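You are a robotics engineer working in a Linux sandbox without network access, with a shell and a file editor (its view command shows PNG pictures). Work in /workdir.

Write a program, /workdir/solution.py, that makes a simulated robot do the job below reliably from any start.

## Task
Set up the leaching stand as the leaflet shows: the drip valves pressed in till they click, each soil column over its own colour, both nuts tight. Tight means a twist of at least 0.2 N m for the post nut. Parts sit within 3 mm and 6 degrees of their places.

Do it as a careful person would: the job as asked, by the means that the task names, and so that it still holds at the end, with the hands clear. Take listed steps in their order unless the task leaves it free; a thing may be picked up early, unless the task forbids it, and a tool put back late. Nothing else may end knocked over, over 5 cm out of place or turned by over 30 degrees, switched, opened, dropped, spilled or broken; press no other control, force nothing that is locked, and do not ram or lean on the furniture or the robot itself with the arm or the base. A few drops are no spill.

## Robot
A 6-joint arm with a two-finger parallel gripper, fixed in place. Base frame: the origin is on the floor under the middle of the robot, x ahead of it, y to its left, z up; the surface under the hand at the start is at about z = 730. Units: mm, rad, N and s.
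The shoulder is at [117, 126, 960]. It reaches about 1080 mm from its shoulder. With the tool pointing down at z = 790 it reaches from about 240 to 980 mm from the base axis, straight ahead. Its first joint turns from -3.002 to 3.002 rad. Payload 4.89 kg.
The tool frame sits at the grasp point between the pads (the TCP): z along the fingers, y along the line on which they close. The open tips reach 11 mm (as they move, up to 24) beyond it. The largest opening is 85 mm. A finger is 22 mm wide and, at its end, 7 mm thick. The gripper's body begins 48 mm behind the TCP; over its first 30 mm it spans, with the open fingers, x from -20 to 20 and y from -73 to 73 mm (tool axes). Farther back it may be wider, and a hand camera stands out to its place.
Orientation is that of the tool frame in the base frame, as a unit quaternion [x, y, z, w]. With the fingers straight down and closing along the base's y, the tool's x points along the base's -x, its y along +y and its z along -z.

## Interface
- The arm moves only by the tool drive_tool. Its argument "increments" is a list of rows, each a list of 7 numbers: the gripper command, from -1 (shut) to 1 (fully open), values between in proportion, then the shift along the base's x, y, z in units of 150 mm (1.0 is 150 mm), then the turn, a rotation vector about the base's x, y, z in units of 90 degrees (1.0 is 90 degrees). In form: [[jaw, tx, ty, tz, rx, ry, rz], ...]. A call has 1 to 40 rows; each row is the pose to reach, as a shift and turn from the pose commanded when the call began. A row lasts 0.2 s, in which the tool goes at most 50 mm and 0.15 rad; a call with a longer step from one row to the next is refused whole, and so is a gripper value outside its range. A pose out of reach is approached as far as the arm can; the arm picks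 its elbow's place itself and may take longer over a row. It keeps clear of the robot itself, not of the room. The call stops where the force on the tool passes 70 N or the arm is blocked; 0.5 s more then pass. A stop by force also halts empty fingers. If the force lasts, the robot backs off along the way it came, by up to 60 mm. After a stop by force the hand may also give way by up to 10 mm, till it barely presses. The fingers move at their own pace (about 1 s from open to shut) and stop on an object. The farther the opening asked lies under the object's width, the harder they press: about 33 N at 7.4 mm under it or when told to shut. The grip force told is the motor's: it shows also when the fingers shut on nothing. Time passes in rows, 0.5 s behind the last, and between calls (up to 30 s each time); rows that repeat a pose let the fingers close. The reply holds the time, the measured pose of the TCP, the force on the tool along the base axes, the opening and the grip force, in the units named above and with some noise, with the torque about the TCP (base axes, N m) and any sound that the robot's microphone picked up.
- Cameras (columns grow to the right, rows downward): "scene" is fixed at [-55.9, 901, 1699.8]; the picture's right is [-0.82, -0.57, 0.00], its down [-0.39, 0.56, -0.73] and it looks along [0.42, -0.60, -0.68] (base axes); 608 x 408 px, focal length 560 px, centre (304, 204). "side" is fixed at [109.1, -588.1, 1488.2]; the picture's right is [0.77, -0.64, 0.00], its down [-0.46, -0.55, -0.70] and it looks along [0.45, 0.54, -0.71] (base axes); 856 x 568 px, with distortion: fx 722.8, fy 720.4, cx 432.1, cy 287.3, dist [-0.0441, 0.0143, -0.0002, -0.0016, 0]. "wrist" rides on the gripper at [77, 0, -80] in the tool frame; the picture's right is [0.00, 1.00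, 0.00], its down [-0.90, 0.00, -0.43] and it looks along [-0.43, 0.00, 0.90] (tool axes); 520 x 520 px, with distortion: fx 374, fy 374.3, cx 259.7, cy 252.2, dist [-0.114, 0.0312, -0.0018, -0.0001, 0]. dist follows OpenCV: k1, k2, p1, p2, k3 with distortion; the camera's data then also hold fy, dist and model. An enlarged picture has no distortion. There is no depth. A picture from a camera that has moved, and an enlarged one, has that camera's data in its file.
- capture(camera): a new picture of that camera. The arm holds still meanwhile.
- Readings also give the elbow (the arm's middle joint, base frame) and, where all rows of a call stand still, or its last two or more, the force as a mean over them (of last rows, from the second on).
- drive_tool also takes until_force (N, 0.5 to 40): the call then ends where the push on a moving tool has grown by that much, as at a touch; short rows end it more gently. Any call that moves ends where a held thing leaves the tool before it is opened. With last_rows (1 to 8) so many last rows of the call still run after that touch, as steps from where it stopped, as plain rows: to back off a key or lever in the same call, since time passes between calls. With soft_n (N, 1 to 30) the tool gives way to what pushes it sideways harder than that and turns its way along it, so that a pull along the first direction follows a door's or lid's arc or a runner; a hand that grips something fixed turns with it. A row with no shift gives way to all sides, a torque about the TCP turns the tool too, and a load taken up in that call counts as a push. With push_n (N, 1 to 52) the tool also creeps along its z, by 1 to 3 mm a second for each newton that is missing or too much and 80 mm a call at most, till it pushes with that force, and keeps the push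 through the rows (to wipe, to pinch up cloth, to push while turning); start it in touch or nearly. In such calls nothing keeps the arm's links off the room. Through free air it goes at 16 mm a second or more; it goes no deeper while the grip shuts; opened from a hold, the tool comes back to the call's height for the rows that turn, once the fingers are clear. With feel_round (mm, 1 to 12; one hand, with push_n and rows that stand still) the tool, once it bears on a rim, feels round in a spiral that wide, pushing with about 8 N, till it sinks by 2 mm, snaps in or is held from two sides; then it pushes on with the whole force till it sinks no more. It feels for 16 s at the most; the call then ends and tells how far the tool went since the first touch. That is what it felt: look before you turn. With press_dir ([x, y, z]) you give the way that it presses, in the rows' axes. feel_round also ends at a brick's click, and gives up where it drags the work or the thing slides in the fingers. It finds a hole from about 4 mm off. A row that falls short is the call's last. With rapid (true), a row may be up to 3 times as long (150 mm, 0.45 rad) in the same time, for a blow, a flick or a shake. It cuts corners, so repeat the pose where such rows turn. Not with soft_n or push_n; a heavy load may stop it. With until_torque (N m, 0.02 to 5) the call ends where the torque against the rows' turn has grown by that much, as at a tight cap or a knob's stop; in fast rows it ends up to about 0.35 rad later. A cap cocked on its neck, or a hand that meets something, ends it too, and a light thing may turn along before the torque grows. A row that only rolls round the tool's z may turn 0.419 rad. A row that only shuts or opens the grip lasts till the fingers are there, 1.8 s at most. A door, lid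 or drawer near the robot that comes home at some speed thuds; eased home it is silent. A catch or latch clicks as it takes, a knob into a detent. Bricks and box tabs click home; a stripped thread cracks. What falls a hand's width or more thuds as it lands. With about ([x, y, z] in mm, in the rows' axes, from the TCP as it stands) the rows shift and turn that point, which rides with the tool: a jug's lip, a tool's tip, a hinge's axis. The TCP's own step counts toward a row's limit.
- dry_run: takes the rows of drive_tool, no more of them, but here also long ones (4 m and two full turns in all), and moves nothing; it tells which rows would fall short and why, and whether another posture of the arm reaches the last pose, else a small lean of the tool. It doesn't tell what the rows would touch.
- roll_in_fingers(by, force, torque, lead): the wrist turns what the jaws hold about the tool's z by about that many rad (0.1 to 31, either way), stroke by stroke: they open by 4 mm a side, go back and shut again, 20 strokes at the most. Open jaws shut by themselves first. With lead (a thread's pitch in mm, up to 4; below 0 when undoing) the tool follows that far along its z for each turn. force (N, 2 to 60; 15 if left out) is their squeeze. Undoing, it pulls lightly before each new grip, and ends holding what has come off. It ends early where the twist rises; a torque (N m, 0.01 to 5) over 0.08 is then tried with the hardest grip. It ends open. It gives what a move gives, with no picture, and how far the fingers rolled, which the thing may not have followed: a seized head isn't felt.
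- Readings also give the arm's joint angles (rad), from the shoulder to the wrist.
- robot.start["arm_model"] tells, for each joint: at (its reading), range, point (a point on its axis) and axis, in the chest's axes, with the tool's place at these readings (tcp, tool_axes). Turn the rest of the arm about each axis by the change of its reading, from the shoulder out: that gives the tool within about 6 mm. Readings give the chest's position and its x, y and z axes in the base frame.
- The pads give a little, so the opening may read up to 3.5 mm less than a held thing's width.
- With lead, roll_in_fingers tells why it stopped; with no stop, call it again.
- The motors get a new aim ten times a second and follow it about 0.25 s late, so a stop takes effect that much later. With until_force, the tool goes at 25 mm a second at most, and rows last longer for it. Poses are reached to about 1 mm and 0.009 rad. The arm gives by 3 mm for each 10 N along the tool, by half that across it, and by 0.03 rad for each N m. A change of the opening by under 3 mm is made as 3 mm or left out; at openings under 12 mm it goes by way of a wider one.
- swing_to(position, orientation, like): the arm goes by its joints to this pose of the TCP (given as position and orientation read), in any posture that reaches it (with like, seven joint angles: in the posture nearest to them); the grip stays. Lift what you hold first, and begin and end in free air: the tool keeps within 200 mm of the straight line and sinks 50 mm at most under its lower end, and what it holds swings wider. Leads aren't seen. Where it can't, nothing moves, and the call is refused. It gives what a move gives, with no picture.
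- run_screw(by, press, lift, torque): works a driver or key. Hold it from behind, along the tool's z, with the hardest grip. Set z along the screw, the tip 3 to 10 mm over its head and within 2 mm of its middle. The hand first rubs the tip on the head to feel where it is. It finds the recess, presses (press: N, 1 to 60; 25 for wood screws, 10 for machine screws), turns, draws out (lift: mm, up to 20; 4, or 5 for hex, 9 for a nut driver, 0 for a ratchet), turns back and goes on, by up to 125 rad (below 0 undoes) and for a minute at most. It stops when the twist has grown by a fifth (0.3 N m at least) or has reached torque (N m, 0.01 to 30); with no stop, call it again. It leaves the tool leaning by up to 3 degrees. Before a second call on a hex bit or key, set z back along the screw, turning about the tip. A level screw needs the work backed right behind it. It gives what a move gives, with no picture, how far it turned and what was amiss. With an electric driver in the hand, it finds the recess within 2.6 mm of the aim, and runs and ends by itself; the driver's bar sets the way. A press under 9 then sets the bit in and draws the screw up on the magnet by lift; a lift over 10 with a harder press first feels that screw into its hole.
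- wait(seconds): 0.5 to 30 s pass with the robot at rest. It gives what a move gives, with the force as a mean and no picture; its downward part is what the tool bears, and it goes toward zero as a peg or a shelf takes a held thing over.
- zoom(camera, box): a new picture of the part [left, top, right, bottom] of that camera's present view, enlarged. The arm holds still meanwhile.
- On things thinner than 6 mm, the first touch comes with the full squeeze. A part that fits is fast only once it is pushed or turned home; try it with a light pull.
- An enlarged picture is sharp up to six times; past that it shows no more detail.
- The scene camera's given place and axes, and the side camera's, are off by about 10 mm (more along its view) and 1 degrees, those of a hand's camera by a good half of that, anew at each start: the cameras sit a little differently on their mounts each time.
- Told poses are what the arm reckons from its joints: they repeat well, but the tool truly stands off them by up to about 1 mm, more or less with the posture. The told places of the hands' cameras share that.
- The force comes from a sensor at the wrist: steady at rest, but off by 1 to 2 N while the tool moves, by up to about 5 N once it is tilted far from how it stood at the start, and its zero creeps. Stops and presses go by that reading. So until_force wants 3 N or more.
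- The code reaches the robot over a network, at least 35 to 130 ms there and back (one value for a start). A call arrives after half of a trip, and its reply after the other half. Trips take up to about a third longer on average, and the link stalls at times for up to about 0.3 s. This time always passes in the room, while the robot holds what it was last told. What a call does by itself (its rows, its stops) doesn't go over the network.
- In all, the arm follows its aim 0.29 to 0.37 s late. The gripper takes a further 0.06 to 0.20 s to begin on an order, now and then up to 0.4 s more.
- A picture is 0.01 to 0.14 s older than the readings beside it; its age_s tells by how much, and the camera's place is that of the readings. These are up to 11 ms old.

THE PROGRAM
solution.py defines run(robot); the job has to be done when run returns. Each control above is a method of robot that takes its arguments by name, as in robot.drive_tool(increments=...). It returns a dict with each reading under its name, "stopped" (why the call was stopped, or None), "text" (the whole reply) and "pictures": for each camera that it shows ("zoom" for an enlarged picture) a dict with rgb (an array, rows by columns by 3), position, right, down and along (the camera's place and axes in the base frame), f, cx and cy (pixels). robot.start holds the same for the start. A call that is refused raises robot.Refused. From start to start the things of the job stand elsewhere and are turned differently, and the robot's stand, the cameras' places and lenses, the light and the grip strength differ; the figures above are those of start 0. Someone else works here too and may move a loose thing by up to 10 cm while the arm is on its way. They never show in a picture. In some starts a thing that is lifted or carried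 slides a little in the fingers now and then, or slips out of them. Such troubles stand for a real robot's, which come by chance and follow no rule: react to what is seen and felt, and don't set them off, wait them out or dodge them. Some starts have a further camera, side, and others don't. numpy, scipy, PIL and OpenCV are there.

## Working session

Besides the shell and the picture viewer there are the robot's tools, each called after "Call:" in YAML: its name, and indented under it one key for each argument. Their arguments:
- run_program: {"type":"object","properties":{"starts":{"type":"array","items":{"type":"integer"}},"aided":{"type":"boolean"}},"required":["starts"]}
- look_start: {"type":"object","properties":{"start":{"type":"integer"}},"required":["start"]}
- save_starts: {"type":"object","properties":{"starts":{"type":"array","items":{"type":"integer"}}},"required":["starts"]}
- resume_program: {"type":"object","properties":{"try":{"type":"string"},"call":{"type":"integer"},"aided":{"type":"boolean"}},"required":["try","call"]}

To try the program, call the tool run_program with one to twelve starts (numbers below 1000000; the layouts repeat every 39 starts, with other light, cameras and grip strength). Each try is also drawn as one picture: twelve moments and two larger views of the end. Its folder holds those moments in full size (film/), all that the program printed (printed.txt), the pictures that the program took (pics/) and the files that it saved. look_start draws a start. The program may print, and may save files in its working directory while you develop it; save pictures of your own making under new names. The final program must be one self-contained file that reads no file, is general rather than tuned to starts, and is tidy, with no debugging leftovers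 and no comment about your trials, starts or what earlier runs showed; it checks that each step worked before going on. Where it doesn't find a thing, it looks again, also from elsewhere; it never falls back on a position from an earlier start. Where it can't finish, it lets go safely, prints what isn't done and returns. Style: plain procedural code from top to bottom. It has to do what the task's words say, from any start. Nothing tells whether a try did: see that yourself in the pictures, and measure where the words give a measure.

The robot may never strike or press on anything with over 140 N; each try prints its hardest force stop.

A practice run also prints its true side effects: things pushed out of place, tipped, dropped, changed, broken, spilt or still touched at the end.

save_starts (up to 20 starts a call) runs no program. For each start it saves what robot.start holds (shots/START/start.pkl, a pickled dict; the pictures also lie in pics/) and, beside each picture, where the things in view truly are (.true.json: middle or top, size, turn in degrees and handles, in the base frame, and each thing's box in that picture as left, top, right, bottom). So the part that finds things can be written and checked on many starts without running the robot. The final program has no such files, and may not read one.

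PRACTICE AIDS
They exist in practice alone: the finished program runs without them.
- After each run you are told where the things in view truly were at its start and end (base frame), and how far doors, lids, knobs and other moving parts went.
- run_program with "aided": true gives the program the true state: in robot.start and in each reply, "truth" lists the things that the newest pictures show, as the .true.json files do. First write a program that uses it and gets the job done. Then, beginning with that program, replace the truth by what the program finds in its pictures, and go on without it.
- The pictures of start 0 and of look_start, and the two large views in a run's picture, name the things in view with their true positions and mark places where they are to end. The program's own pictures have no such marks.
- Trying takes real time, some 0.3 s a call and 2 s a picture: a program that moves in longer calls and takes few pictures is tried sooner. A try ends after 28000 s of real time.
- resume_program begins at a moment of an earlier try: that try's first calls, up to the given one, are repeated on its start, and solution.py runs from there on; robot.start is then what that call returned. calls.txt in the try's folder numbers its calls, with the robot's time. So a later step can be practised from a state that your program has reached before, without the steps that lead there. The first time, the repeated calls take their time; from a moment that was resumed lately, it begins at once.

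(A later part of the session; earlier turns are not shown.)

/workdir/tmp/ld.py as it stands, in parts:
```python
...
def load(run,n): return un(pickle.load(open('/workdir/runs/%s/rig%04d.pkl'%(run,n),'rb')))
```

Call:
run_program:
  starts: [210,211,212,213,214,215,216,217,218,219,220,221]

```text
start 210: the program ran to its end; ended at 2958 s after 1366 calls; force stops 1, the hardest at 70 N; side effects: none; picture: runs/044_start210/film.png
truly, at the start (base frame, mm): leaching stand middle [710.0, 72.0, 807.0], turned -159.0 degrees; collecting vial middle [709.0, 241.0, 745.0], turned 4.0 degrees; collecting vial middle [802.0, 260.0, 745.0], turned 4.0 degrees; collecting vial middle [828.0, 371.0, 765.0], turned -141.0 degrees; collecting vial middle [581.0, 332.0, 765.0], turned -75.0 degrees; valve bar middle [683.0, 420.0, 751.0], turned 9.0 degrees; guide bar middle [672.0, 489.0, 750.0], turned 9.0 degrees; red soil column middle [810.0, -227.0, 779.0], turned -90.0 degrees; reservoir cup middle [733.0, -223.0, 758.0], turned -64.0 degrees; yellow soil column middle [814.0, -88.0, 779.0], turned 22.0 degrees; reservoir cup middle [605.0, -185.0, 758.0], turned -70.0 degrees; green soil column middle [650.0, -260.0, 779.0], turned -147.0 degrees; reservoir cup middle [876.0, -353.0, 750.0], turned 117.0 degrees; blue soil column middle [741.0, -99.0, 779.0], turned -130.0 degrees; reservoir cup middle [706.0, -303.0, 758.0], turned -29.0 degrees; drip valve middle [594.0, -284.0, 748.0], turned -15.0 degrees
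truly, at the end (base frame, mm): leaching stand middle [710.0, 73.0, 807.0], turned -159.0 degrees; collecting vial middle [633.0, 43.0, 766.0], turned 20.0 degrees; collecting vial middle [787.0, 103.0, 766.0], turned 158.0 degrees; collecting vial middle [736.0, 83.0, 766.0], turned -5.0 degrees; collecting vial middle [684.0, 63.0, 766.0], turned 127.0 degrees; valve bar middle [710.0, 73.0, 808.0], turned 22.0 degrees; guide bar middle [710.0, 73.0, 869.0], turned 21.0 degrees; red soil column middle [787.0, 103.0, 873.0], turned 71.0 degrees; reservoir cup middle [684.0, 62.0, 925.0], turned -80.0 degrees; yellow soil column middle [736.0, 82.0, 873.0], turned 4.0 degrees; reservoir cup middle [736.0, 83.0, 925.0], turned -90.0 degrees; green soil column middle [685.0, 62.0, 873.0], turned -165.0 degrees; reservoir cup middle [634.0, 43.0, 925.0], turned 138.0 degrees; blue soil column middle [634.0, 42.0, 873.0], turned -149.0 degrees; reservoir cup middle [787.0, 103.0, 925.0], turned -48.0 degrees; drip valve middle [787.0, 103.0, 819.0], turned 128.0 degrees
The stand is set up.

start 211: the program ran to its end; ended at 3374 s after 1382 calls; force stops 0; side effects: none; picture: runs/044_start211/film.png
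truly, at the start (base frame, mm): leaching stand middle [582.0, 90.0, 807.0], turned -7.0 degrees; collecting vial middle [522.0, 344.0, 765.0], turned -148.0 degrees; collecting vial middle [749.0, 274.0, 758.0], turned 75.0 degrees; collecting vial middle [599.0, 272.0, 744.0], turned 7.0 degrees; collecting vial middle [693.0, 374.0, 765.0], turned 45.0 degrees; valve bar middle [591.0, 450.0, 751.0], turned 10.0 degrees; guide bar middle [578.0, 518.0, 750.0], turned 10.0 degrees; red soil column middle [702.0, -328.0, 772.0], turned -122.0 degrees; reservoir cup middle [487.0, -89.0, 758.0], turned -96.0 degrees; yellow soil column middle [757.0, -117.0, 772.0], turned 89.0 degrees; reservoir cup middle [500.0, -329.0, 750.0], turned -139.0 degrees; green soil column middle [734.0, -219.0, 779.0], turned -89.0 degrees; reservoir cup middle [588.0, -153.0, 758.0], turned 152.0 degrees; blue soil column middle [461.0, -201.0, 779.0], turned -152.0 degrees; reservoir cup middle [592.0, -344.0, 748.0], turned 0.0 degrees; drip valve middle [716.0, -160.0, 748.0], turned -179.0 degrees
truly, at the end (base frame, mm): leaching stand middle [582.0, 90.0, 807.0], turned -7.0 degrees; collecting vial middle [610.0, 87.0, 766.0], turned -156.0 degrees; collecting vial middle [500.0, 100.0, 766.0], turned 88.0 degrees; collecting vial middle [664.0, 80.0, 766.0], turned 97.0 degrees; collecting vial middle [554.0, 93.0, 766.0], turned 58.0 degrees; valve bar middle [582.0, 89.0, 808.0], turned -7.0 degrees; guide bar middle [582.0, 89.0, 870.0], turned -7.0 degrees; red soil column middle [500.0, 99.0, 873.0], turned -170.0 degrees; reservoir cup middle [610.0, 85.0, 925.0], turned 46.0 degrees; yellow soil column middle [555.0, 92.0, 873.0], turned 78.0 degrees; reservoir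 cup middle [555.0, 93.0, 925.0], turned 4.0 degrees; green soil column middle [610.0, 85.0, 873.0], turned -72.0 degrees; reservoir cup middle [500.0, 99.0, 925.0], turned 115.0 degrees; blue soil column middle [664.0, 79.0, 873.0], turned 160.0 degrees; reservoir cup middle [665.0, 79.0, 925.0], turned -126.0 degrees; drip valve middle [664.0, 79.0, 819.0], turned -71.0 degrees
The stand is set up.

start 212: the program ran to its end; ended at 3250 s after 1492 calls; force stops 0; side effects: none; picture: runs/044_start212/film.png
truly, at the start (base frame, mm): leaching stand middle [537.0, 1.0, 807.0], turned -104.0 degrees; collecting vial middle [535.0, 227.0, 765.0], turned -112.0 degrees; collecting vial middle [540.0, 279.0, 765.0], turned 115.0 degrees; collecting vial middle [693.0, 164.0, 745.0], turned -180.0 degrees; collecting vial middle [411.0, 228.0, 744.0], turned 91.0 degrees; valve bar middle [595.0, 337.0, 751.0], turned 1.0 degrees; guide bar middle [594.0, 407.0, 750.0], turned 1.0 degrees; red soil column middle [595.0, -402.0, 779.0], turned 7.0 degrees; reservoir cup middle [522.0, -245.0, 758.0], turned -42.0 degrees; yellow soil column middle [738.0, -183.0, 779.0], turned -36.0 degrees; reservoir cup middle [510.0, -366.0, 758.0], turned -89.0 degrees; green soil column middle [650.0, -234.0, 779.0], turned -130.0 degrees; reservoir cup middle [793.0, -310.0, 748.0], turned -89.0 degrees; blue soil column middle [732.0, -240.0, 779.0], turned -58.0 degrees; reservoir cup middle [469.0, -465.0, 748.0], turned -177.0 degrees; drip valve middle [656.0, -344.0, 748.0], turned -78.0 degrees
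truly, at the end (base frame, mm): leaching stand middle [537.0, 1.0, 807.0], turned -104.0 degrees; collecting vial middle [556.0, 81.0, 766.0], turned 152.0 degrees; collecting vial middle [530.0, -26.0, 766.0], turned 142.0 degrees; collecting vial middle [516.0, -80.0, 766.0], turned -158.0 degrees; collecting vial middle [543.0, 28.0, 766.0], turned 112.0 degrees; valve bar middle [536.0, 1.0, 808.0], turned 76.0 degrees; guide bar middle [537.0, 1.0, 869.0], turned -104.0 degrees; red soil column middle [556.0, 81.0, 873.0], turned 53.0 degrees; reservoir cup middle [556.0, 81.0, 925.0], turned 173.0 degrees; yellow soil column middle [542.0, 28.0, 873.0], turned -179.0 degrees; reservoir cup middle [542.0, 27.0, 925.0], turned 141.0 degrees; green soil column middle [530.0, -26.0, 873.0], turned 96.0 degrees; reservoir cup middle [530.0, -26.0, 925.0], turned 2.0 degrees; blue soil column middle [516.0, -80.0, 873.0], turned -12.0 degrees; reservoir cup middle [516.0, -80.0, 925.0], turned 8.0 degrees; drip valve middle [556.0, 81.0, 819.0], turned -149.0 degrees
The stand is set up.

start 213: the program ran to its end; ended at 2576 s after 1179 calls; force stops 0; side effects: none; picture: runs/044_start213/film.png
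truly, at the start (base frame, mm): leaching stand middle [625.0, 6.0, 807.0], turned 88.0 degrees; collecting vial middle [494.0, 127.0, 744.0], turned 106.0 degrees; collecting vial middle [651.0, 211.0, 765.0], turned -59.0 degrees; collecting vial middle [546.0, 281.0, 765.0], turned 120.0 degrees; collecting vial middle [745.0, 175.0, 745.0], turned 180.0 degrees; valve bar middle [654.0, 342.0, 751.0], turned 6.0 degrees; guide bar middle [647.0, 412.0, 750.0], turned 6.0 degrees; red soil column middle [694.0, -187.0, 779.0], turned 65.0 degrees; reservoir cup middle [637.0, -273.0, 758.0], turned 11.0 degrees; yellow soil column middle [803.0, -171.0, 772.0], turned 61.0 degrees; reservoir cup middle [710.0, -415.0, 758.0], turned 15.0 degrees; green soil column middle [569.0, -368.0, 779.0], turned -94.0 degrees; reservoir cup middle [707.0, -320.0, 758.0], turned -90.0 degrees; blue soil column middle [627.0, -378.0, 779.0], turned 126.0 degrees; reservoir cup middle [525.0, -381.0, 758.0], turned 177.0 degrees; drip valve middle [716.0, -246.0, 748.0], turned -127.0 degrees
truly, at the end (base frame, mm): leaching stand middle [625.0, 6.0, 807.0], turned 88.0 degrees; collecting vial middle [626.0, 33.0, 766.0], turned 153.0 degrees; collecting vial middle [623.0, -21.0, 766.0], turned 59.0 degrees; collecting vial middle [621.0, -77.0, 766.0], turned -133.0 degrees; collecting vial middle [628.0, 89.0, 766.0], turned 29.0 degrees; valve bar middle [625.0, 6.0, 808.0], turned 88.0 degrees; guide bar middle [625.0, 6.0, 869.0], turned 88.0 degrees; red soil column middle [622.0, -77.0, 873.0], turned -177.0 degrees; reservoir cup middle [626.0, 34.0, 925.0], turned 119.0 degrees; yellow soil column middle [624.0, -21.0, 873.0], turned 179.0 degrees; reservoir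 cup middle [622.0, -76.0, 925.0], turned -58.0 degrees; green soil column middle [626.0, 34.0, 873.0], turned 22.0 degrees; reservoir cup middle [628.0, 89.0, 925.0], turned -162.0 degrees; blue soil column middle [629.0, 88.0, 873.0], turned -117.0 degrees; reservoir cup middle [624.0, -21.0, 925.0], turned 104.0 degrees; drip valve middle [624.0, -22.0, 819.0], turned -141.0 degrees
The stand is set up.

start 214: the program ran to its end; ended at 4912 s after 2363 calls; force stops 1, the hardest at 70 N; side effects: leach cup0 on the floor; picture: runs/044_start214/film.png
truly, at the start (base frame, mm): leaching stand middle [654.0, 63.0, 807.0], turned 158.0 degrees; collecting vial middle [607.0, 325.0, 765.0], turned -168.0 degrees; collecting vial middle [779.0, 248.0, 744.0], turned 169.0 degrees; collecting vial middle [827.0, 357.0, 744.0], turned 104.0 degrees; collecting vial middle [731.0, 312.0, 765.0], turned 168.0 degrees; valve bar middle [647.0, 431.0, 751.0], turned -2.0 degrees; guide bar middle [650.0, 501.0, 750.0], turned -2.0 degrees; red soil column middle [595.0, -251.0, 779.0], turned 132.0 degrees; reservoir cup middle [844.0, -159.0, 748.0], turned -94.0 degrees; yellow soil column middle [809.0, -206.0, 772.0], turned -110.0 degrees; reservoir cup middle [670.0, -121.0, 758.0], turned 22.0 degrees; green soil column middle [736.0, -153.0, 779.0], turned -27.0 degrees; reservoir cup middle [655.0, -298.0, 758.0], turned -31.0 degrees; blue soil column middle [595.0, -87.0, 779.0], turned -112.0 degrees; reservoir cup middle [556.0, -312.0, 758.0], turned 86.0 degrees; drip valve middle [543.0, -71.0, 741.0], turned 137.0 degrees
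truly, at the end (base frame, mm): leaching stand middle [654.0, 63.0, 807.0], turned 158.0 degrees; collecting vial middle [628.0, 74.0, 766.0], turned 150.0 degrees; collecting vial middle [578.0, 94.0, 766.0], turned 83.0 degrees; collecting vial middle [730.0, 32.0, 766.0], turned -103.0 degrees; collecting vial middle [679.0, 52.0, 766.0], turned 137.0 degrees; valve bar middle [654.0, 64.0, 808.0], turned 158.0 degrees; guide bar middle [654.0, 63.0, 869.0], turned 158.0 degrees; red soil column middle [730.0, 33.0, 873.0], turned 33.0 degrees; reservoir cup middle [444.0, 461.0, 18.0], turned 141.0 degrees; yellow soil column middle [679.0, 54.0, 873.0], turned -10.0 degrees; reservoir cup middle [679.0, 53.0, 925.0], turned -50.0 degrees; green soil column middle [628.0, 73.0, 873.0], turned -100.0 degrees; reservoir cup middle [730.0, 32.0, 925.0], turned 67.0 degrees; blue soil column middle [577.0, 94.0, 874.0], turned 175.0 degrees; reservoir cup middle [628.0, 74.0, 925.0], turned -177.0 degrees; drip valve middle [679.0, 53.0, 819.0], turned 74.0 degrees
Stopped: a cup wasn't found. Not fitted: cup.

start 215: the program ran to its end; ended at 2640 s after 1189 calls; force stops 0; side effects: none; picture: runs/044_start215/film.png
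truly, at the start (base frame, mm): leaching stand middle [535.0, 86.0, 807.0], turned 47.0 degrees; collecting vial middle [547.0, 290.0, 765.0], turned -123.0 degrees; collecting vial middle [613.0, 366.0, 765.0], turned 164.0 degrees; collecting vial middle [488.0, 237.0, 744.0], turned -1.0 degrees; collecting vial middle [701.0, 313.0, 765.0], turned 106.0 degrees; valve bar middle [553.0, 423.0, 751.0], turned 1.0 degrees; guide bar middle [552.0, 493.0, 750.0], turned 1.0 degrees; red soil column middle [708.0, -88.0, 772.0], turned 44.0 degrees; reservoir cup middle [458.0, -231.0, 758.0], turned -152.0 degrees; yellow soil column middle [544.0, -217.0, 779.0], turned -82.0 degrees; reservoir cup middle [611.0, -151.0, 758.0], turned -138.0 degrees; green soil column middle [674.0, -308.0, 779.0], turned 8.0 degrees; reservoir cup middle [412.0, -130.0, 758.0], turned -16.0 degrees; blue soil column middle [480.0, -101.0, 779.0], turned 108.0 degrees; reservoir cup middle [556.0, -291.0, 758.0], turned -164.0 degrees; drip valve middle [491.0, -373.0, 740.0], turned 71.0 degrees
truly, at the end (base frame, mm): leaching stand middle [534.0, 86.0, 807.0], turned 47.0 degrees; collecting vial middle [516.0, 67.0, 766.0], turned -117.0 degrees; collecting vial middle [554.0, 107.0, 766.0], turned 170.0 degrees; collecting vial middle [591.0, 147.0, 766.0], turned 122.0 degrees; collecting vial middle [478.0, 27.0, 766.0], turned 133.0 degrees; valve bar middle [534.0, 86.0, 808.0], turned -133.0 degrees; guide bar middle [534.0, 86.0, 869.0], turned -133.0 degrees; red soil column middle [477.0, 27.0, 873.0], turned 100.0 degrees; reservoir cup middle [516.0, 66.0, 925.0], turned 74.0 degrees; yellow soil column middle [516.0, 66.0, 873.0], turned -25.0 degrees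; reservoir cup middle [477.0, 27.0, 925.0], turned 91.0 degrees; green soil column middle [553.0, 106.0, 873.0], turned -111.0 degrees; reservoir cup middle [591.0, 146.0, 925.0], turned -49.0 degrees; blue soil column middle [591.0, 147.0, 873.0], turned -16.0 degrees; reservoir cup middle [554.0, 106.0, 925.0], turned -118.0 degrees; drip valve middle [553.0, 106.0, 819.0], turned -64.0 degrees
The stand is set up.

start 216: the program ran to its end; ended at 3011 s after 1353 calls; force stops 0; side effects: none; picture: runs/044_start216/film.png
truly, at the start (base frame, mm): leaching stand middle [756.0, 47.0, 807.0], turned 158.0 degrees; collecting vial middle [767.0, 355.0, 765.0], turned 0.0 degrees; collecting vial middle [734.0, 297.0, 765.0], turned 113.0 degrees; collecting vial middle [800.0, 251.0, 745.0], turned -1.0 degrees; collecting vial middle [827.0, 372.0, 765.0], turned 76.0 degrees; valve bar middle [747.0, 426.0, 751.0], turned 1.0 degrees; guide bar middle [745.0, 496.0, 750.0], turned 1.0 degrees; red soil column middle [905.0, -327.0, 772.0], turned 48.0 degrees; reservoir cup middle [725.0, -88.0, 758.0], turned -19.0 degrees; yellow soil column middle [769.0, -173.0, 779.0], turned -62.0 degrees; reservoir cup middle [722.0, -330.0, 750.0], turned -66.0 degrees; green soil column middle [706.0, -254.0, 779.0], turned -120.0 degrees; reservoir cup middle [780.0, -229.0, 758.0], turned -90.0 degrees; blue soil column middle [968.0, -185.0, 772.0], turned 149.0 degrees; reservoir cup middle [780.0, -287.0, 758.0], turned -90.0 degrees; drip valve middle [628.0, -350.0, 740.0], turned -116.0 degrees
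truly, at the end (base frame, mm): leaching stand middle [755.0, 46.0, 807.0], turned 158.0 degrees; collecting vial middle [832.0, 15.0, 766.0], turned 138.0 degrees; collecting vial middle [730.0, 57.0, 766.0], turned -50.0 degrees; collecting vial middle [679.0, 77.0, 766.0], turned -58.0 degrees; collecting vial middle [781.0, 36.0, 766.0], turned -89.0 degrees; valve bar middle [755.0, 47.0, 808.0], turned -22.0 degrees; guide bar middle [755.0, 46.0, 869.0], turned 158.0 degrees; red soil column middle [831.0, 16.0, 873.0], turned 146.0 degrees; reservoir cup middle [780.0, 36.0, 925.0], turned 128.0 degrees; yellow soil column middle [781.0, 37.0, 873.0], turned -65.0 degrees; reservoir cup middle [832.0, 16.0, 925.0], turned -58.0 degrees; green soil column middle [729.0, 57.0, 873.0], turned 58.0 degrees; reservoir cup middle [678.0, 77.0, 925.0], turned 78.0 degrees; blue soil column middle [678.0, 77.0, 873.0], turned 132.0 degrees; reservoir cup middle [729.0, 56.0, 925.0], turned -143.0 degrees; drip valve middle [831.0, 16.0, 819.0], turned -26.0 degrees
The stand is set up.

start 217: the program ran to its end; ended at 3024 s after 1279 calls; force stops 0; side effects: none; picture: runs/044_start217/film.png
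truly, at the start (base frame, mm): leaching stand middle [675.0, -7.0, 807.0], turned -146.0 degrees; collecting vial middle [508.0, 242.0, 765.0], turned 6.0 degrees; collecting vial middle [674.0, 192.0, 765.0], turned 164.0 degrees; collecting vial middle [483.0, 153.0, 745.0], turned -5.0 degrees; collecting vial middle [768.0, 183.0, 765.0], turned -56.0 degrees; valve bar middle [648.0, 325.0, 751.0], turned -3.0 degrees; guide bar middle [652.0, 395.0, 750.0], turned -3.0 degrees; red soil column middle [605.0, -370.0, 761.0], turned -41.0 degrees; reservoir cup middle [522.0, -381.0, 758.0], turned 61.0 degrees; yellow soil column middle [726.0, -181.0, 779.0], turned 160.0 degrees; reservoir cup middle [780.0, -233.0, 758.0], turned -8.0 degrees; green soil column middle [710.0, -361.0, 779.0], turned 0.0 degrees; reservoir cup middle [609.0, -285.0, 758.0], turned 155.0 degrees; blue soil column middle [769.0, -304.0, 779.0], turned 173.0 degrees; reservoir cup middle [495.0, -292.0, 758.0], turned -112.0 degrees; drip valve middle [712.0, -282.0, 748.0], turned -166.0 degrees
truly, at the end (base frame, mm): leaching stand middle [675.0, -7.0, 807.0], turned -146.0 degrees; collecting vial middle [698.0, 8.0, 766.0], turned -160.0 degrees; collecting vial middle [652.0, -23.0, 766.0], turned -1.0 degrees; collecting vial middle [607.0, -53.0, 766.0], turned -12.0 degrees; collecting vial middle [743.0, 39.0, 766.0], turned 178.0 degrees; valve bar middle [674.0, -7.0, 808.0], turned 34.0 degrees; guide bar middle [675.0, -7.0, 869.0], turned 34.0 degrees; red soil column middle [742.0, 39.0, 873.0], turned -131.0 degrees; reservoir cup middle [697.0, 8.0, 925.0], turned -55.0 degrees; yellow soil column middle [697.0, 9.0, 873.0], turned -136.0 degrees;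 reservoir cup middle [652.0, -23.0, 925.0], turned 68.0 degrees; green soil column middle [652.0, -23.0, 873.0], turned 63.0 degrees; reservoir cup middle [607.0, -53.0, 925.0], turned 130.0 degrees; blue soil column middle [606.0, -54.0, 873.0], turned -129.0 degrees; reservoir cup middle [743.0, 39.0, 925.0], turned -47.0 degrees; drip valve middle [651.0, -23.0, 819.0], turned -111.0 degrees
The stand is set up.

start 218: the program ran to its end; ended at 1512 s after 482 calls; force stops 0; side effects: none; picture: runs/044_start218/film.png
truly, at the start (base frame, mm): leaching stand middle [597.0, 147.0, 807.0], turned 13.0 degrees; collecting vial middle [618.0, 334.0, 765.0], turned -29.0 degrees; collecting vial middle [675.0, 356.0, 765.0], turned -76.0 degrees; collecting vial middle [457.0, 297.0, 744.0], turned -12.0 degrees; collecting vial middle [756.0, 279.0, 758.0], turned 104.0 degrees; valve bar middle [602.0, 458.0, 751.0], turned -4.0 degrees; guide bar middle [607.0, 528.0, 750.0], turned -4.0 degrees; red soil column middle [727.0, -190.0, 779.0], turned 97.0 degrees; reservoir cup middle [585.0, -115.0, 758.0], turned -127.0 degrees; yellow soil column middle [745.0, -85.0, 779.0], turned -119.0 degrees; reservoir cup middle [501.0, -300.0, 758.0], turned 88.0 degrees; green soil column middle [612.0, -174.0, 779.0], turned 131.0 degrees; reservoir cup middle [727.0, -356.0, 748.0], turned -1.0 degrees; blue soil column middle [731.0, -134.0, 779.0], turned 41.0 degrees; reservoir cup middle [497.0, -228.0, 758.0], turned 29.0 degrees; drip valve middle [454.0, -109.0, 748.0], turned -11.0 degrees
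truly, at the end (base frame, mm): leaching stand middle [597.0, 147.0, 807.0], turned 13.0 degrees; collecting vial middle [624.0, 153.0, 766.0], turned -60.0 degrees; collecting vial middle [570.0, 140.0, 766.0], turned -102.0 degrees; collecting vial middle [677.0, 165.0, 766.0], turned 88.0 degrees; collecting vial middle [959.0, 293.0, 745.0], turned 80.0 degrees; valve bar middle [602.0, 458.0, 751.0], turned -4.0 degrees; guide bar middle [607.0, 528.0, 750.0], turned -4.0 degrees; red soil column middle [727.0, -190.0, 779.0], turned 97.0 degrees; reservoir cup middle [585.0, -115.0, 758.0], turned -127.0 degrees; yellow soil column middle [745.0, -85.0, 779.0], turned -119.0 degrees; reservoir cup middle [501.0, -300.0, 758.0], turned 88.0 degrees; green soil column middle [612.0, -174.0, 779.0], turned 131.0 degrees; reservoir cup middle [727.0, -356.0, 748.0], turned -1.0 degrees; blue soil column middle [731.0, -134.0, 779.0], turned 41.0 degrees; reservoir cup middle [497.0, -228.0, 758.0], turned 29.0 degrees; drip valve middle [454.0, -109.0, 748.0], turned -11.0 degrees
Stopped: a vial couldn't be fitted. Not fitted: vial, valve bar, valve, valve, valve, valve, guide bar, nut, nut, column, column, column, column, cup, cup, cup, cup.

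start 219: the program ran to its end; ended at 2900 s after 1289 calls; force stops 0; side effects: none; picture: runs/044_start219/film.png
truly, at the start (base frame, mm): leaching stand middle [517.0, 42.0, 807.0], turned -51.0 degrees; collecting vial middle [495.0, 244.0, 765.0], turned 49.0 degrees; collecting vial middle [567.0, 302.0, 765.0], turned 156.0 degrees; collecting vial middle [392.0, 202.0, 745.0], turned -9.0 degrees; collecting vial middle [624.0, 297.0, 765.0], turned 100.0 degrees; valve bar middle [561.0, 376.0, 751.0], turned -1.0 degrees; guide bar middle [563.0, 446.0, 750.0], turned -1.0 degrees; red soil column middle [644.0, -299.0, 779.0], turned 10.0 degrees; reservoir cup middle [475.0, -380.0, 750.0], turned 100.0 degrees; yellow soil column middle [607.0, -145.0, 779.0], turned -166.0 degrees; reservoir cup middle [558.0, -212.0, 758.0], turned 135.0 degrees; green soil column middle [668.0, -412.0, 742.0], turned 7.0 degrees; reservoir cup middle [586.0, -269.0, 758.0], turned -88.0 degrees; blue soil column middle [439.0, -252.0, 779.0], turned -105.0 degrees; reservoir cup middle [588.0, -327.0, 758.0], turned -88.0 degrees; drip valve middle [682.0, -229.0, 748.0], turned 139.0 degrees
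truly, at the end (base frame, mm): leaching stand middle [517.0, 42.0, 807.0], turned -51.0 degrees; collecting vial middle [499.0, 63.0, 766.0], turned 147.0 degrees; collecting vial middle [569.0, -21.0, 766.0], turned -95.0 degrees; collecting vial middle [465.0, 106.0, 766.0], turned -99.0 degrees; collecting vial middle [534.0, 21.0, 766.0], turned -159.0 degrees; valve bar middle [516.0, 43.0, 808.0], turned -51.0 degrees; guide bar middle [516.0, 43.0, 870.0], turned -51.0 degrees; red soil column middle [464.0, 107.0, 873.0], turned 90.0 degrees; reservoir cup middle [569.0, -22.0, 925.0], turned 109.0 degrees; yellow soil column middle [499.0, 64.0, 873.0], turned 65.0 degrees; reservoir cup middle [464.0, 107.0, 925.0], turned -16.0 degrees; green soil column middle [534.0, 22.0, 873.0], turned -138.0 degrees; reservoir cup middle [499.0, 64.0, 925.0], turned 2.0 degrees; blue soil column middle [569.0, -22.0, 873.0], turned 154.0 degrees; reservoir cup middle [534.0, 22.0, 925.0], turned 81.0 degrees; drip valve middle [568.0, -21.0, 819.0], turned -15.0 degrees
The stand is set up.

start 220: the program ran to its end; ended at 3129 s after 1319 calls; force stops 0; side effects: none; picture: runs/044_start220/film.png
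truly, at the start (base frame, mm): leaching stand middle [629.0, 0.0, 807.0], turned 83.0 degrees; collecting vial middle [774.0, 168.0, 744.0], turned -178.0 degrees; collecting vial middle [602.0, 216.0, 765.0], turned -59.0 degrees; collecting vial middle [627.0, 357.0, 765.0], turned 106.0 degrees; collecting vial middle [702.0, 172.0, 744.0], turned -12.0 degrees; valve bar middle [518.0, 222.0, 744.0], turned 96.0 degrees; guide bar middle [656.0, 410.0, 750.0], turned -1.0 degrees; red soil column middle [786.0, -396.0, 779.0], turned -120.0 degrees; reservoir cup middle [691.0, -217.0, 758.0], turned 110.0 degrees; yellow soil column middle [579.0, -337.0, 779.0], turned -109.0 degrees; reservoir cup middle [508.0, -193.0, 758.0], turned 94.0 degrees; green soil column middle [598.0, -405.0, 779.0], turned 54.0 degrees; reservoir cup middle [567.0, -272.0, 758.0], turned -55.0 degrees; blue soil column middle [739.0, -480.0, 742.0], turned 180.0 degrees; reservoir cup middle [680.0, -387.0, 758.0], turned -90.0 degrees; drip valve middle [634.0, -329.0, 748.0], turned -25.0 degrees
truly, at the end (base frame, mm): leaching stand middle [629.0, 0.0, 807.0], turned 83.0 degrees; collecting vial middle [619.0, -82.0, 766.0], turned -111.0 degrees; collecting vial middle [626.0, -27.0, 766.0], turned -78.0 degrees; collecting vial middle [632.0, 28.0, 766.0], turned 59.0 degrees; collecting vial middle [639.0, 82.0, 766.0], turned -112.0 degrees; valve bar middle [629.0, 0.0, 808.0], turned 83.0 degrees; guide bar middle [629.0, 0.0, 869.0], turned -97.0 degrees; red soil column middle [619.0, -82.0, 873.0], turned 93.0 degrees; reservoir cup middle [625.0, -27.0, 925.0], turned 143.0 degrees; yellow soil column middle [626.0, -27.0, 873.0], turned -82.0 degrees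; reservoir cup middle [639.0, 82.0, 925.0], turned 129.0 degrees; green soil column middle [632.0, 27.0, 873.0], turned 77.0 degrees; reservoir cup middle [620.0, -81.0, 925.0], turned 148.0 degrees; blue soil column middle [638.0, 82.0, 873.0], turned -53.0 degrees; reservoir cup middle [633.0, 27.0, 925.0], turned -66.0 degrees; drip valve middle [632.0, 27.0, 819.0], turned -42.0 degrees
The stand is set up.

start 221: the program ran to its end; ended at 2901 s after 1272 calls; force stops 0; side effects: none; picture: runs/044_start221/film.png
truly, at the start (base frame, mm): leaching stand middle [642.0, 140.0, 807.0], turned 10.0 degrees; collecting vial middle [528.0, 331.0, 765.0], turned -95.0 degrees; collecting vial middle [699.0, 359.0, 765.0], turned 40.0 degrees; collecting vial middle [754.0, 397.0, 765.0], turned -156.0 degrees; collecting vial middle [809.0, 282.0, 745.0], turned -1.0 degrees; valve bar middle [659.0, 457.0, 751.0], turned -1.0 degrees; guide bar middle [660.0, 527.0, 750.0], turned -1.0 degrees; red soil column middle [729.0, -165.0, 779.0], turned -133.0 degrees; reservoir cup middle [680.0, -113.0, 758.0], turned -90.0 degrees; yellow soil column middle [808.0, -41.0, 742.0], turned -59.0 degrees; reservoir cup middle [680.0, -171.0, 758.0], turned -90.0 degrees; green soil column middle [726.0, -297.0, 779.0], turned -87.0 degrees; reservoir cup middle [680.0, -229.0, 758.0], turned -90.0 degrees; blue soil column middle [615.0, -330.0, 772.0], turned -155.0 degrees; reservoir cup middle [521.0, -146.0, 758.0], turned -13.0 degrees; drip valve middle [524.0, -259.0, 748.0], turned 52.0 degrees
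truly, at the end (base frame, mm): leaching stand middle [642.0, 141.0, 807.0], turned 10.0 degrees; collecting vial middle [561.0, 127.0, 766.0], turned -117.0 degrees; collecting vial middle [669.0, 145.0, 766.0], turned 18.0 degrees; collecting vial middle [615.0, 136.0, 766.0], turned -176.0 degrees; collecting vial middle [723.0, 155.0, 766.0], turned -171.0 degrees; valve bar middle [641.0, 141.0, 808.0], turned -170.0 degrees; guide bar middle [642.0, 141.0, 869.0], turned 10.0 degrees; red soil column middle [560.0, 128.0, 873.0], turned -104.0 degrees; reservoir cup middle [668.0, 146.0, 925.0], turned 80.0 degrees; yellow soil column middle [614.0, 136.0, 873.0], turned 98.0 degrees; reservoir cup middle [722.0, 155.0, 925.0], turned -60.0 degrees; green soil column middle [668.0, 145.0, 873.0], turned -58.0 degrees; reservoir cup middle [614.0, 137.0, 925.0], turned 80.0 degrees; blue soil column middle [722.0, 155.0, 873.0], turned -126.0 degrees; reservoir cup middle [560.0, 128.0, 925.0], turned 17.0 degrees; drip valve middle [560.0, 127.0, 819.0], turned 57.0 degrees
The stand is set up.
```

```bash
cd /workdir
cat dev/pv.py; cat > dev/aims.py <<'E'
import sys,glob,json,os,numpy as np
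run,a,b=sys.argv[1],int(sys.argv[2]),int(sys.argv[3])
zc=[l.split() for l in open(f'/workdir/runs/{run}/calls.txt') if l.split()[3]=='zoom']
out=[]
for f,c in zip(sorted(glob.glob(f'/workdir/runs/{run}/pics/*_zoom.json'),key=lambda f:int(os.path.basename(f).split('_')[0])),zc):
    n=int(os.path.basename(f).split('_')[0])
    if a<=n<=b:
        d=json.load(open(f)); out.append('%d c%s t%d e%s'%(n,c[0],float(c[1]),','.join('%d'%x for x in d['position'])))
print(' | '.join(out))
E
python dev/aims.py 044_start218 150 700
```

```text
import sys,cv2,os,numpy as np
ims=[];S=float(os.environ.get('S',.6));C=int(os.environ.get('C',4))
for a in sys.argv[1:]:
    if 'start' in a: run=a; continue
    im=cv2.imread(f'/workdir/runs/{run}/pics/{int(a):03d}_zoom.png'); im=(255*(im/255.)**.7).astype(np.uint8)
    im=cv2.resize(im,None,fx=S,fy=S,interpolation=cv2.INTER_AREA); cv2.putText(im,a,(3,15),0,.5,(0,255,255)); ims.append(im)
while len(ims)%C: ims.append(ims[0]*0)
cv2.imwrite('/workdir/pics/m.png',np.vstack([np.hstack(ims[i:i+C]) for i in range(0,len(ims),C)]))
155 c131 t193 e501,172,970 | 158 c133 t198 e501,173,889 | 163 c138 t207 e501,174,869 | 171 c145 t218 e466,235,971 | 175 c148 t221 e522,24,982 | 178 c151 t229 e587,200,948 | 182 c154 t233 e486,383,946 | 186 c158 t239 e542,333,910 | 195 c166 t254 e555,185,971 | 201 c171 t261 e520,248,972 | 204 c174 t267 e577,35,984 | 208 c178 t272 e576,35,983 | 212 c181 t276 e519,248,971 | 215 c184 t280 e573,260,972 | 218 c187 t284 e629,48,982 | 221 c190 t288 e485,81,1132 | 225 c193 t291 e614,81,1133 | 228 c196 t294 e615,221,1132 | 231 c199 t297 e486,221,1132 | 234 c202 t303 e661,367,945 | 238 c205 t307 e712,172,955 | 241 c208 t313 e680,277,902 | 249 c215 t322 e616,208,1132 | 252 c218 t325 e748,206,1133 | 255 c221 t328 e747,254,1122 | 258 c224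 t332 e617,349,1133 | 262 c227 t341 e735,422,946 | 265 c230 t346 e831,237,966 | 269 c234 t357 e760,360,901 | 279 c243 t374 e692,264,1131 | 282 c246 t378 e779,183,1112 | 286 c249 t383 e777,324,1111 | 289 c252 t386 e693,404,1132 | 292 c255 t394 e361,386,933 | 296 c259 t400 e425,162,927 | 303 c265 t410 e430,168,826 | 313 c274 t430 e686,120,1001 | 318 c279 t441 e669,201,1091 | 325 c285 t454 e668,200,919 | 333 c293 t465 e668,202,900 | 342 c301 t479 e544,188,977 | 346 c305 t484 e701,31,977 | 349 c308 t491 e812,316,977 | 353 c312 t499 e906,482,937 | 357 c315 t533 e850,407,971 | 360 c318 t539 e813,317,978 | 364 c321 t572 e836,314,940 | 369 c326 t581 e906,483,938 | 373 c329 t614 e851,406,972 | 376 c332 t621 e812,317,979 | 380 c335 t653 e814,317,980 | 384 c339 t661 e906,483,937 | 388 c342 t694 e852,407,971 | 391 c345 t701 e814,317,978 | 395 c348 t733 e836,314,939 | 400 c353 t742 e907,484,936 | 404 c356 t775 e852,406,971 | 407 c359 t782 e812,318,978 | 410 c362 t814 e837,313,941 | 416 c367 t823 e905,483,938 | 419 c370 t857 e850,406,973 | 423 c373 t864 e813,318,978 | 426 c376 t896 e837,314,939 | 431 c381 t905 e906,483,937 | 435 c384 t938 e852,407,971 | 438 c387 t945 e813,317,978 | 441 c390 t977 e836,313,940 | 446 c395 t986 e905,483,939 | 450 c398 t1019 e850,406,972 | 453 c401 t1026 e812,318,978 | 456 c404 t1058 e837,313,940 | 461 c409 t1069 e906,484,937 | 465 c412 t1102 e850,406,972 | 468 c415 t1109 e813,317,979 | 471 c418 t1141 e812,318,978 | 475 c422 t1149 e906,483,937 | 479 c425 t1182 e850,406,971 | 482 c428 t1189 e813,317,979 | 485 c431 t1222 e836,315,940 | 489 c435 t1229 e886,458,888 | 494 c439 t1262 e851,407,972 | 497 c442 t1269 e813,316,979 | 500 c445 t1301 e837,313,940 | 505 c450 t1310 e905,483,937 | 509 c453 t1343 e851,407,971 | 512 c456 t1350 e812,317,977 | 515 c459 t1382 e837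,314,941 | 520 c464 t1392 e907,483,937 | 524 c467 t1425 e850,406,972 | 527 c470 t1432 e814,317,978 | 530 c473 t1464 e837,313,940 | 535 c478 t1473 e905,483,938
```

View /workdir/runs/044_start218/film.png

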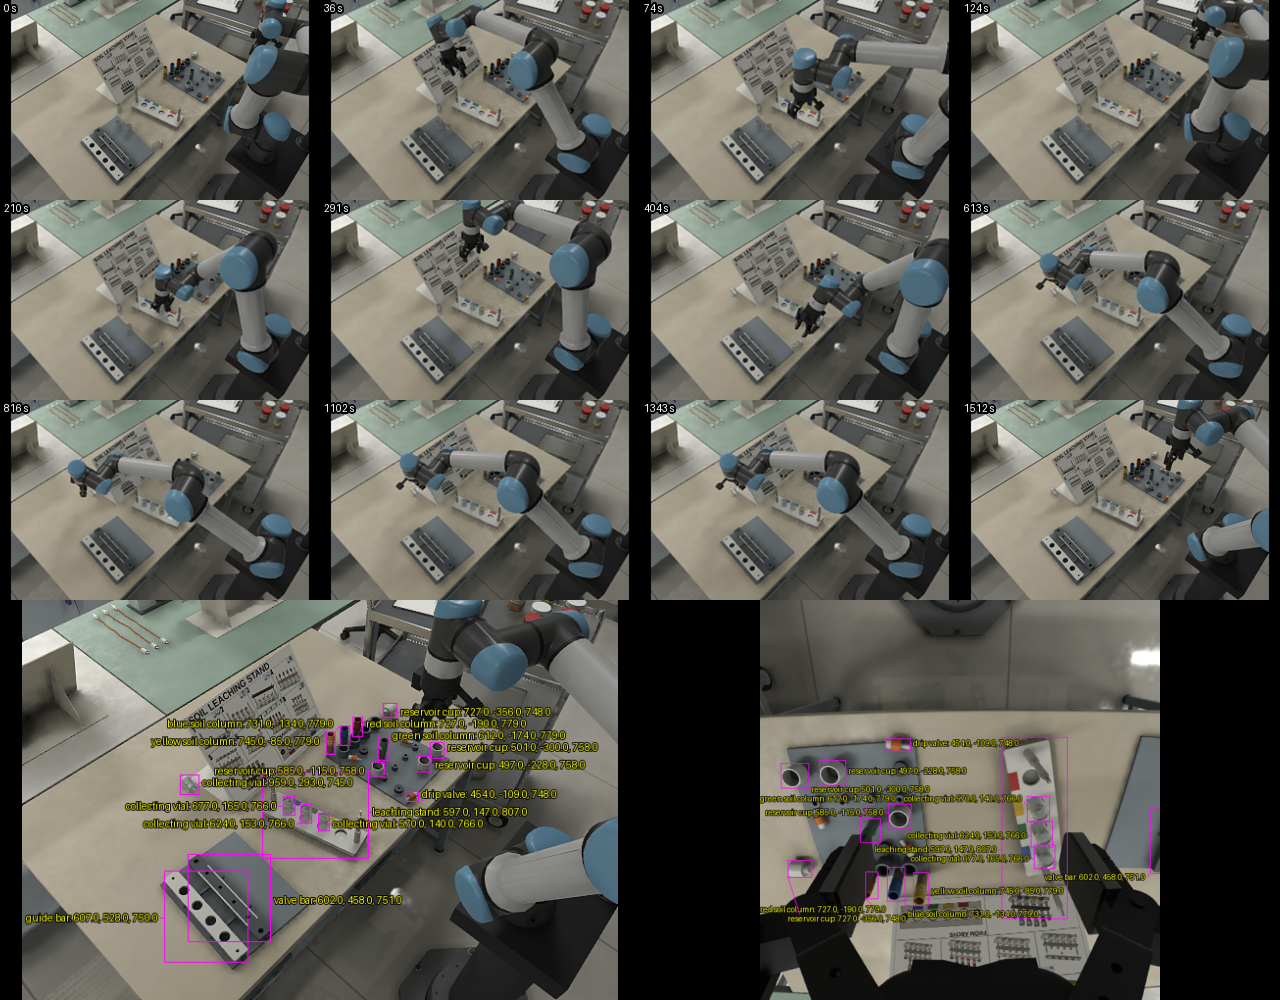

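```bash
cd /workdir; S=.7 C=3 python dev/pv.py 044_start218 349 353 489; cp pics/m.png pics/m1.png; cat dev/cache.py; cat dev/mc.py; python dev/aims.py 044_start214 1250 1560
```

```text
from lib import *
out={}
for s in range(26):
    A=pickle.load(open(f'/workdir/data/v{s}.pkl','rb'))
    V=[make_view(v,np.zeros(6)) for v in A if v['name']=='cal']
    t=[t for t in truth(s) if 'stand' in t['name']][0]
    st,err=calibrate(thing_at('stand',[*t['centre'][:2],730],spin(t['yaw']*DEG*Z)),V)
    out[s]=(st['p'],st['R'],err)
pickle.dump(out,open('cal.pkl','wb'))
import os
os.environ['OMP_NUM_THREADS']='1'; os.environ['OPENBLAS_NUM_THREADS']='1'
from rv import *
import lib
from multiprocessing import Pool
cv2.setNumThreads(1)
if os.environ.get('OLD'):
    s=open('src_040/f_plan.py').read(); exec(s[s.index('def plan_push'):])
files=sorted(glob.glob('/workdir/runs/03[89]_*/rig*.pkl'))
def case(seed):
    rng=np.random.default_rng(seed)
    while True:
        rig=unstrip(pickle.load(open(files[rng.integers(len(files))],'rb'))); kind=rig['due'][0][0]
        P=[p for p in rig['loose'] if p['kind']==kind]
        if not P or kind not in GRIPS: continue
        part=P[rng.integers(len(P))]; forget(rig,part); T=around(rig); part.pop('failed',0)
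        for _ in range(30):
            d=spin(rng.uniform(0,6.3)*Z)@X*rng.uniform(30,100)
            if seed%2: new=moved(part,d,rng.uniform(-.4,.4)*Z,middle(part))
            else:
                a=spin(rng.uniform(0,6.3)*Z)@X; m=middle(part)+rng.uniform(0,1)*(rig['stand']['p']-middle(part))+d*1.3
                new=dict(part,R=axes_along(a),p=m-a*height_of(kind)/2)
                if kind=='nut': new['R']=np.eye(3)
            fl=max(floors_near(mats_of(rig),middle(new),GRIPS[kind][0])); new['p']=new['p']+(fl-lowest(new))*Z
            if standoff(dict(new,p=new['p']+1.5*Z),T)>1 and middle(new)[0]>380: return rig,new
def one(seed):
    rig,part=case(seed); fixed=[rig['stand'],*rig['fixtures'],*seated(rig)]+[b for b in rig['loose'] if not is_round(b)]; maps=relief(fixed); log=[]; t0=time.time(); first=S(part)
    for k in range(5):
        if next(grasps(part,maps),None): return seed,k,first,log,time.time()-t0
        s=plan_push(part,fixed)
        if s['cost']==np.inf: break
        log.append((s['shift'][:2].round().tolist(),round(tool_tilt(s['R'])/DEG))); part=dict(part,p=part['p']+s['shift'])
        part['p']=part['p']+(max(floors_near(mats_of(rig),middle(part),6))-lowest(part))*Z
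    return seed,-1,first+str([(o['kind'],round(standoff(dict(part,p=part['p']+9*Z),[o],0))) for o in neighbours(fixed,part,60)]),log,time.time()-t0
if __name__=='__main__':
    seeds=list(map(int,sys.argv[1:])); seeds=range(*seeds) if len(seeds)==2 else seeds
    with Pool(2) as p: R=p.map(one,seeds,1)
    import collections; print(collections.Counter(r[1] for r in R),'max t %.0f'%max(r[4] for r in R))
    print('pushed',[r[0] for r in R if r[1]])
    for r in R:
        if r[1]<0 or r[1]>2: print(*r[:4])
1252 c1182 t2857 e590,-89,1037 | 1255 c1185 t2862 e591,64,1076 | 1259 c1188 t2868 e502,126,1038 | 1262 c1191 t2875 e634,-175,950 | 1265 c1194 t2880 e699,-401,956 | 1271 c1200 t2890 e732,-296,895 | 1279 c1208 t2909 e719,108,1087 | 1281 c1210 t2913 e718,107,1035 | 1288 c1217 t2924 e719,108,1018 | 1296 c1225 t2937 e674,176,1121 | 1299 c1228 t2943 e777,-82,1141 | 1302 c1231 t2950 e653,-399,946 | 1305 c1234 t2955 e637,-192,936 | 1311 c1240 t2965 e632,-310,895 | 1319 c1248 t2984 e616,150,1088 | 1324 c1253 t2992 e617,150,1037 | 1329 c1258 t3001 e616,150,1018 | 1337 c1266 t3014 e530,178,1129 | 1341 c1269 t3019 e676,-39,1142 | 1344 c1272 t3025 e764,-206,947 | 1347 c1275 t3030 e648,3,950 | 1351 c1279 t3041 e593,-119,895 | 1359 c1287 t3059 e656,126,1106 | 1364 c1292 t3067 e655,126,1035 | 1371 c1299 t3079 e656,124,1019 | 1379 c1307 t3091 e590,181,1119 | 1382 c1310 t3096 e575,-44,1130 | 1385 c1313 t3102 e713,-209,928 | 1388 c1316 t3106 e814,-26,932 | 1391 c1319 t3143 e798,-156,901 | 1400 c1327 t3191 e546,316,963 | 1414 c1341 t3219 e575,240,948 | 1417 c1344 t3223 e433,382,949 | 1424 c1351 t3240 e579,486,812 | 1434 c1361 t3262 e449,252,1133 | 1437 c1364 t3265 e578,252,1132 | 1440 c1367 t3269 e579,391,1133 | 1443 c1370 t3272 e448,392,1132 | 1446 c1373 t3279 e376,449,937 | 1450 c1377 t3285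 e492,237,941 | 1454 c1381 t3290 e352,289,1131 | 1457 c1384 t3294 e482,288,1132 | 1460 c1387 t3297 e482,428,1133 | 1463 c1390 t3300 e352,429,1133 | 1466 c1393 t3311 e336,367,936 | 1470 c1397 t3317 e453,156,940 | 1474 c1401 t3326 e523,103,940 | 1478 c1405 t3332 e477,305,949 | 1482 c1409 t3343 e480,-8,1131 | 1485 c1412 t3347 e710,119,1135 | 1489 c1415 t3355 e349,-588,1121 | 1492 c1418 t3359 e488,-589,1120 | 1495 c1421 t3362 e630,-403,1121 | 1498 c1424 t3366 e769,-316,1088 | 1501 c1427 t3369 e791,-344,1069 | 1504 c1430 t3372 e800,-291,1106 | 1507 c1433 t3375 e770,-243,1122 | 1510 c1436 t3380 e629,-429,1120 | 1513 c1439 t3384 e489,-431,1121 | 1516 c1442 t3387 e348,-429,1120 | 1519 c1445 t3390 e350,-269,1121 | 1522 c1448 t3394 e489,-269,1120 | 1525 c1451 t3397 e629,-269,1121 | 1528 c1454 t3400 e769,-84,1122 | 1531 c1457 t3403 e833,-96,1112 | 1534 c1460 t3407 e833,62,1112 | 1537 c1463 t3410 e769,-108,1120 | 1540 c1466 t3413 e629,-109,1121 | 1543 c1469 t3417 e489,-109,1121 | 1546 c1472 t3420 e349,-109,1121 | 1549 c1475 t3424 e349,50,1121 | 1552 c1478 t3427 e489,49,1122 | 1555 c1481 t3430 e628,49,1120 | 1558 c1484 t3433 e770,49,1121
```

View /workdir/pics/m1.png

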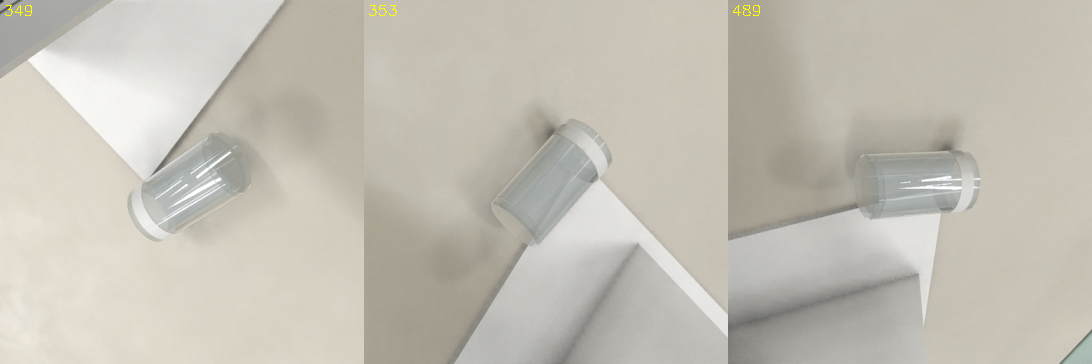

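```bash
cd /workdir; S=.55 C=5 python dev/pv.py 044_start214 1391 1400 1414 1417 1424 1434 1437 1440 1443 1446 1450 1454 1457 1460 1463; sed -n 1319,1362p runs/044_start214/calls.txt | awk '{printf "%s:%.1f%s ", $1, $2-p, ($4=="zoom"?"z":""); p=$2}'; sed -n 1,40p dev/t_surv.py
```

```text
1319:3143.7z 1320:5.2 1321:2.9 1322:2.1 1323:2.1 1324:29.5 1325:4.4 1326:1.2 1327:0.1z 1328:5.2 1329:1.2 1330:1.2 1331:1.2 1332:3.4 1333:1.4 1334:1.3 1335:2.1 1336:2.0 1337:2.3 1338:3.4 1339:2.4 1340:1.2 1341:0.1z 1342:3.0 1343:1.2 1344:0.1z 1345:3.0 1346:5.2 1347:4.6 1348:1.2 1349:1.2 1350:1.2 1351:0.2z 1352:5.3 1353:2.7 1354:2.0 1355:2.1 1356:1.7 1357:2.5 1358:1.1 1359:3.3 1360:1.2 1361:0.1z 1362:1.8 import os
os.environ['OMP_NUM_THREADS']='1'; os.environ['OPENBLAS_NUM_THREADS']='1'
from rv import *
import lib,re
from multiprocessing import Pool
cv2.setNumThreads(1)
def one(run):
    n=min(int(os.path.basename(f)[3:-4]) for f in glob.glob(f'/workdir/runs/{run}/rig*.pkl'))
    old=RG(run,n); V=RV(run,0,n)[-28:]; rig=dict(old,loose=[]); t0=time.time()
    rig['loose']=find_parts(V,around(rig),missing(rig)); out=[]
    def same(x): return [o for o in old['loose'] if o['kind']==x['kind'] and length(middle(o)-middle(x))<12]
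    out+=['DIFF '+S(x) for x in rig['loose'] if not same(x)]
    w={k:c+5 for k,c in missing(rig).items() if k in GRIPS}
    H=find_rounds(V,around(rig),w,FAINT) if w else []
    out+=['UNSEEN '+S(o) for o in old['loose'] if all(length(middle(o)-middle(x))>15 for x in rig['loose']+H)]
    return f"{run} t{time.time()-t0:.0f} {missing(rig)} {[('+' if same(x) else '')+x['kind']+'%.2f'%x['merit'] for x in H]} {out}"
with Pool(2) as p:
    for o in p.imap(one,sys.argv[1:]): print(o,flush=True)
```

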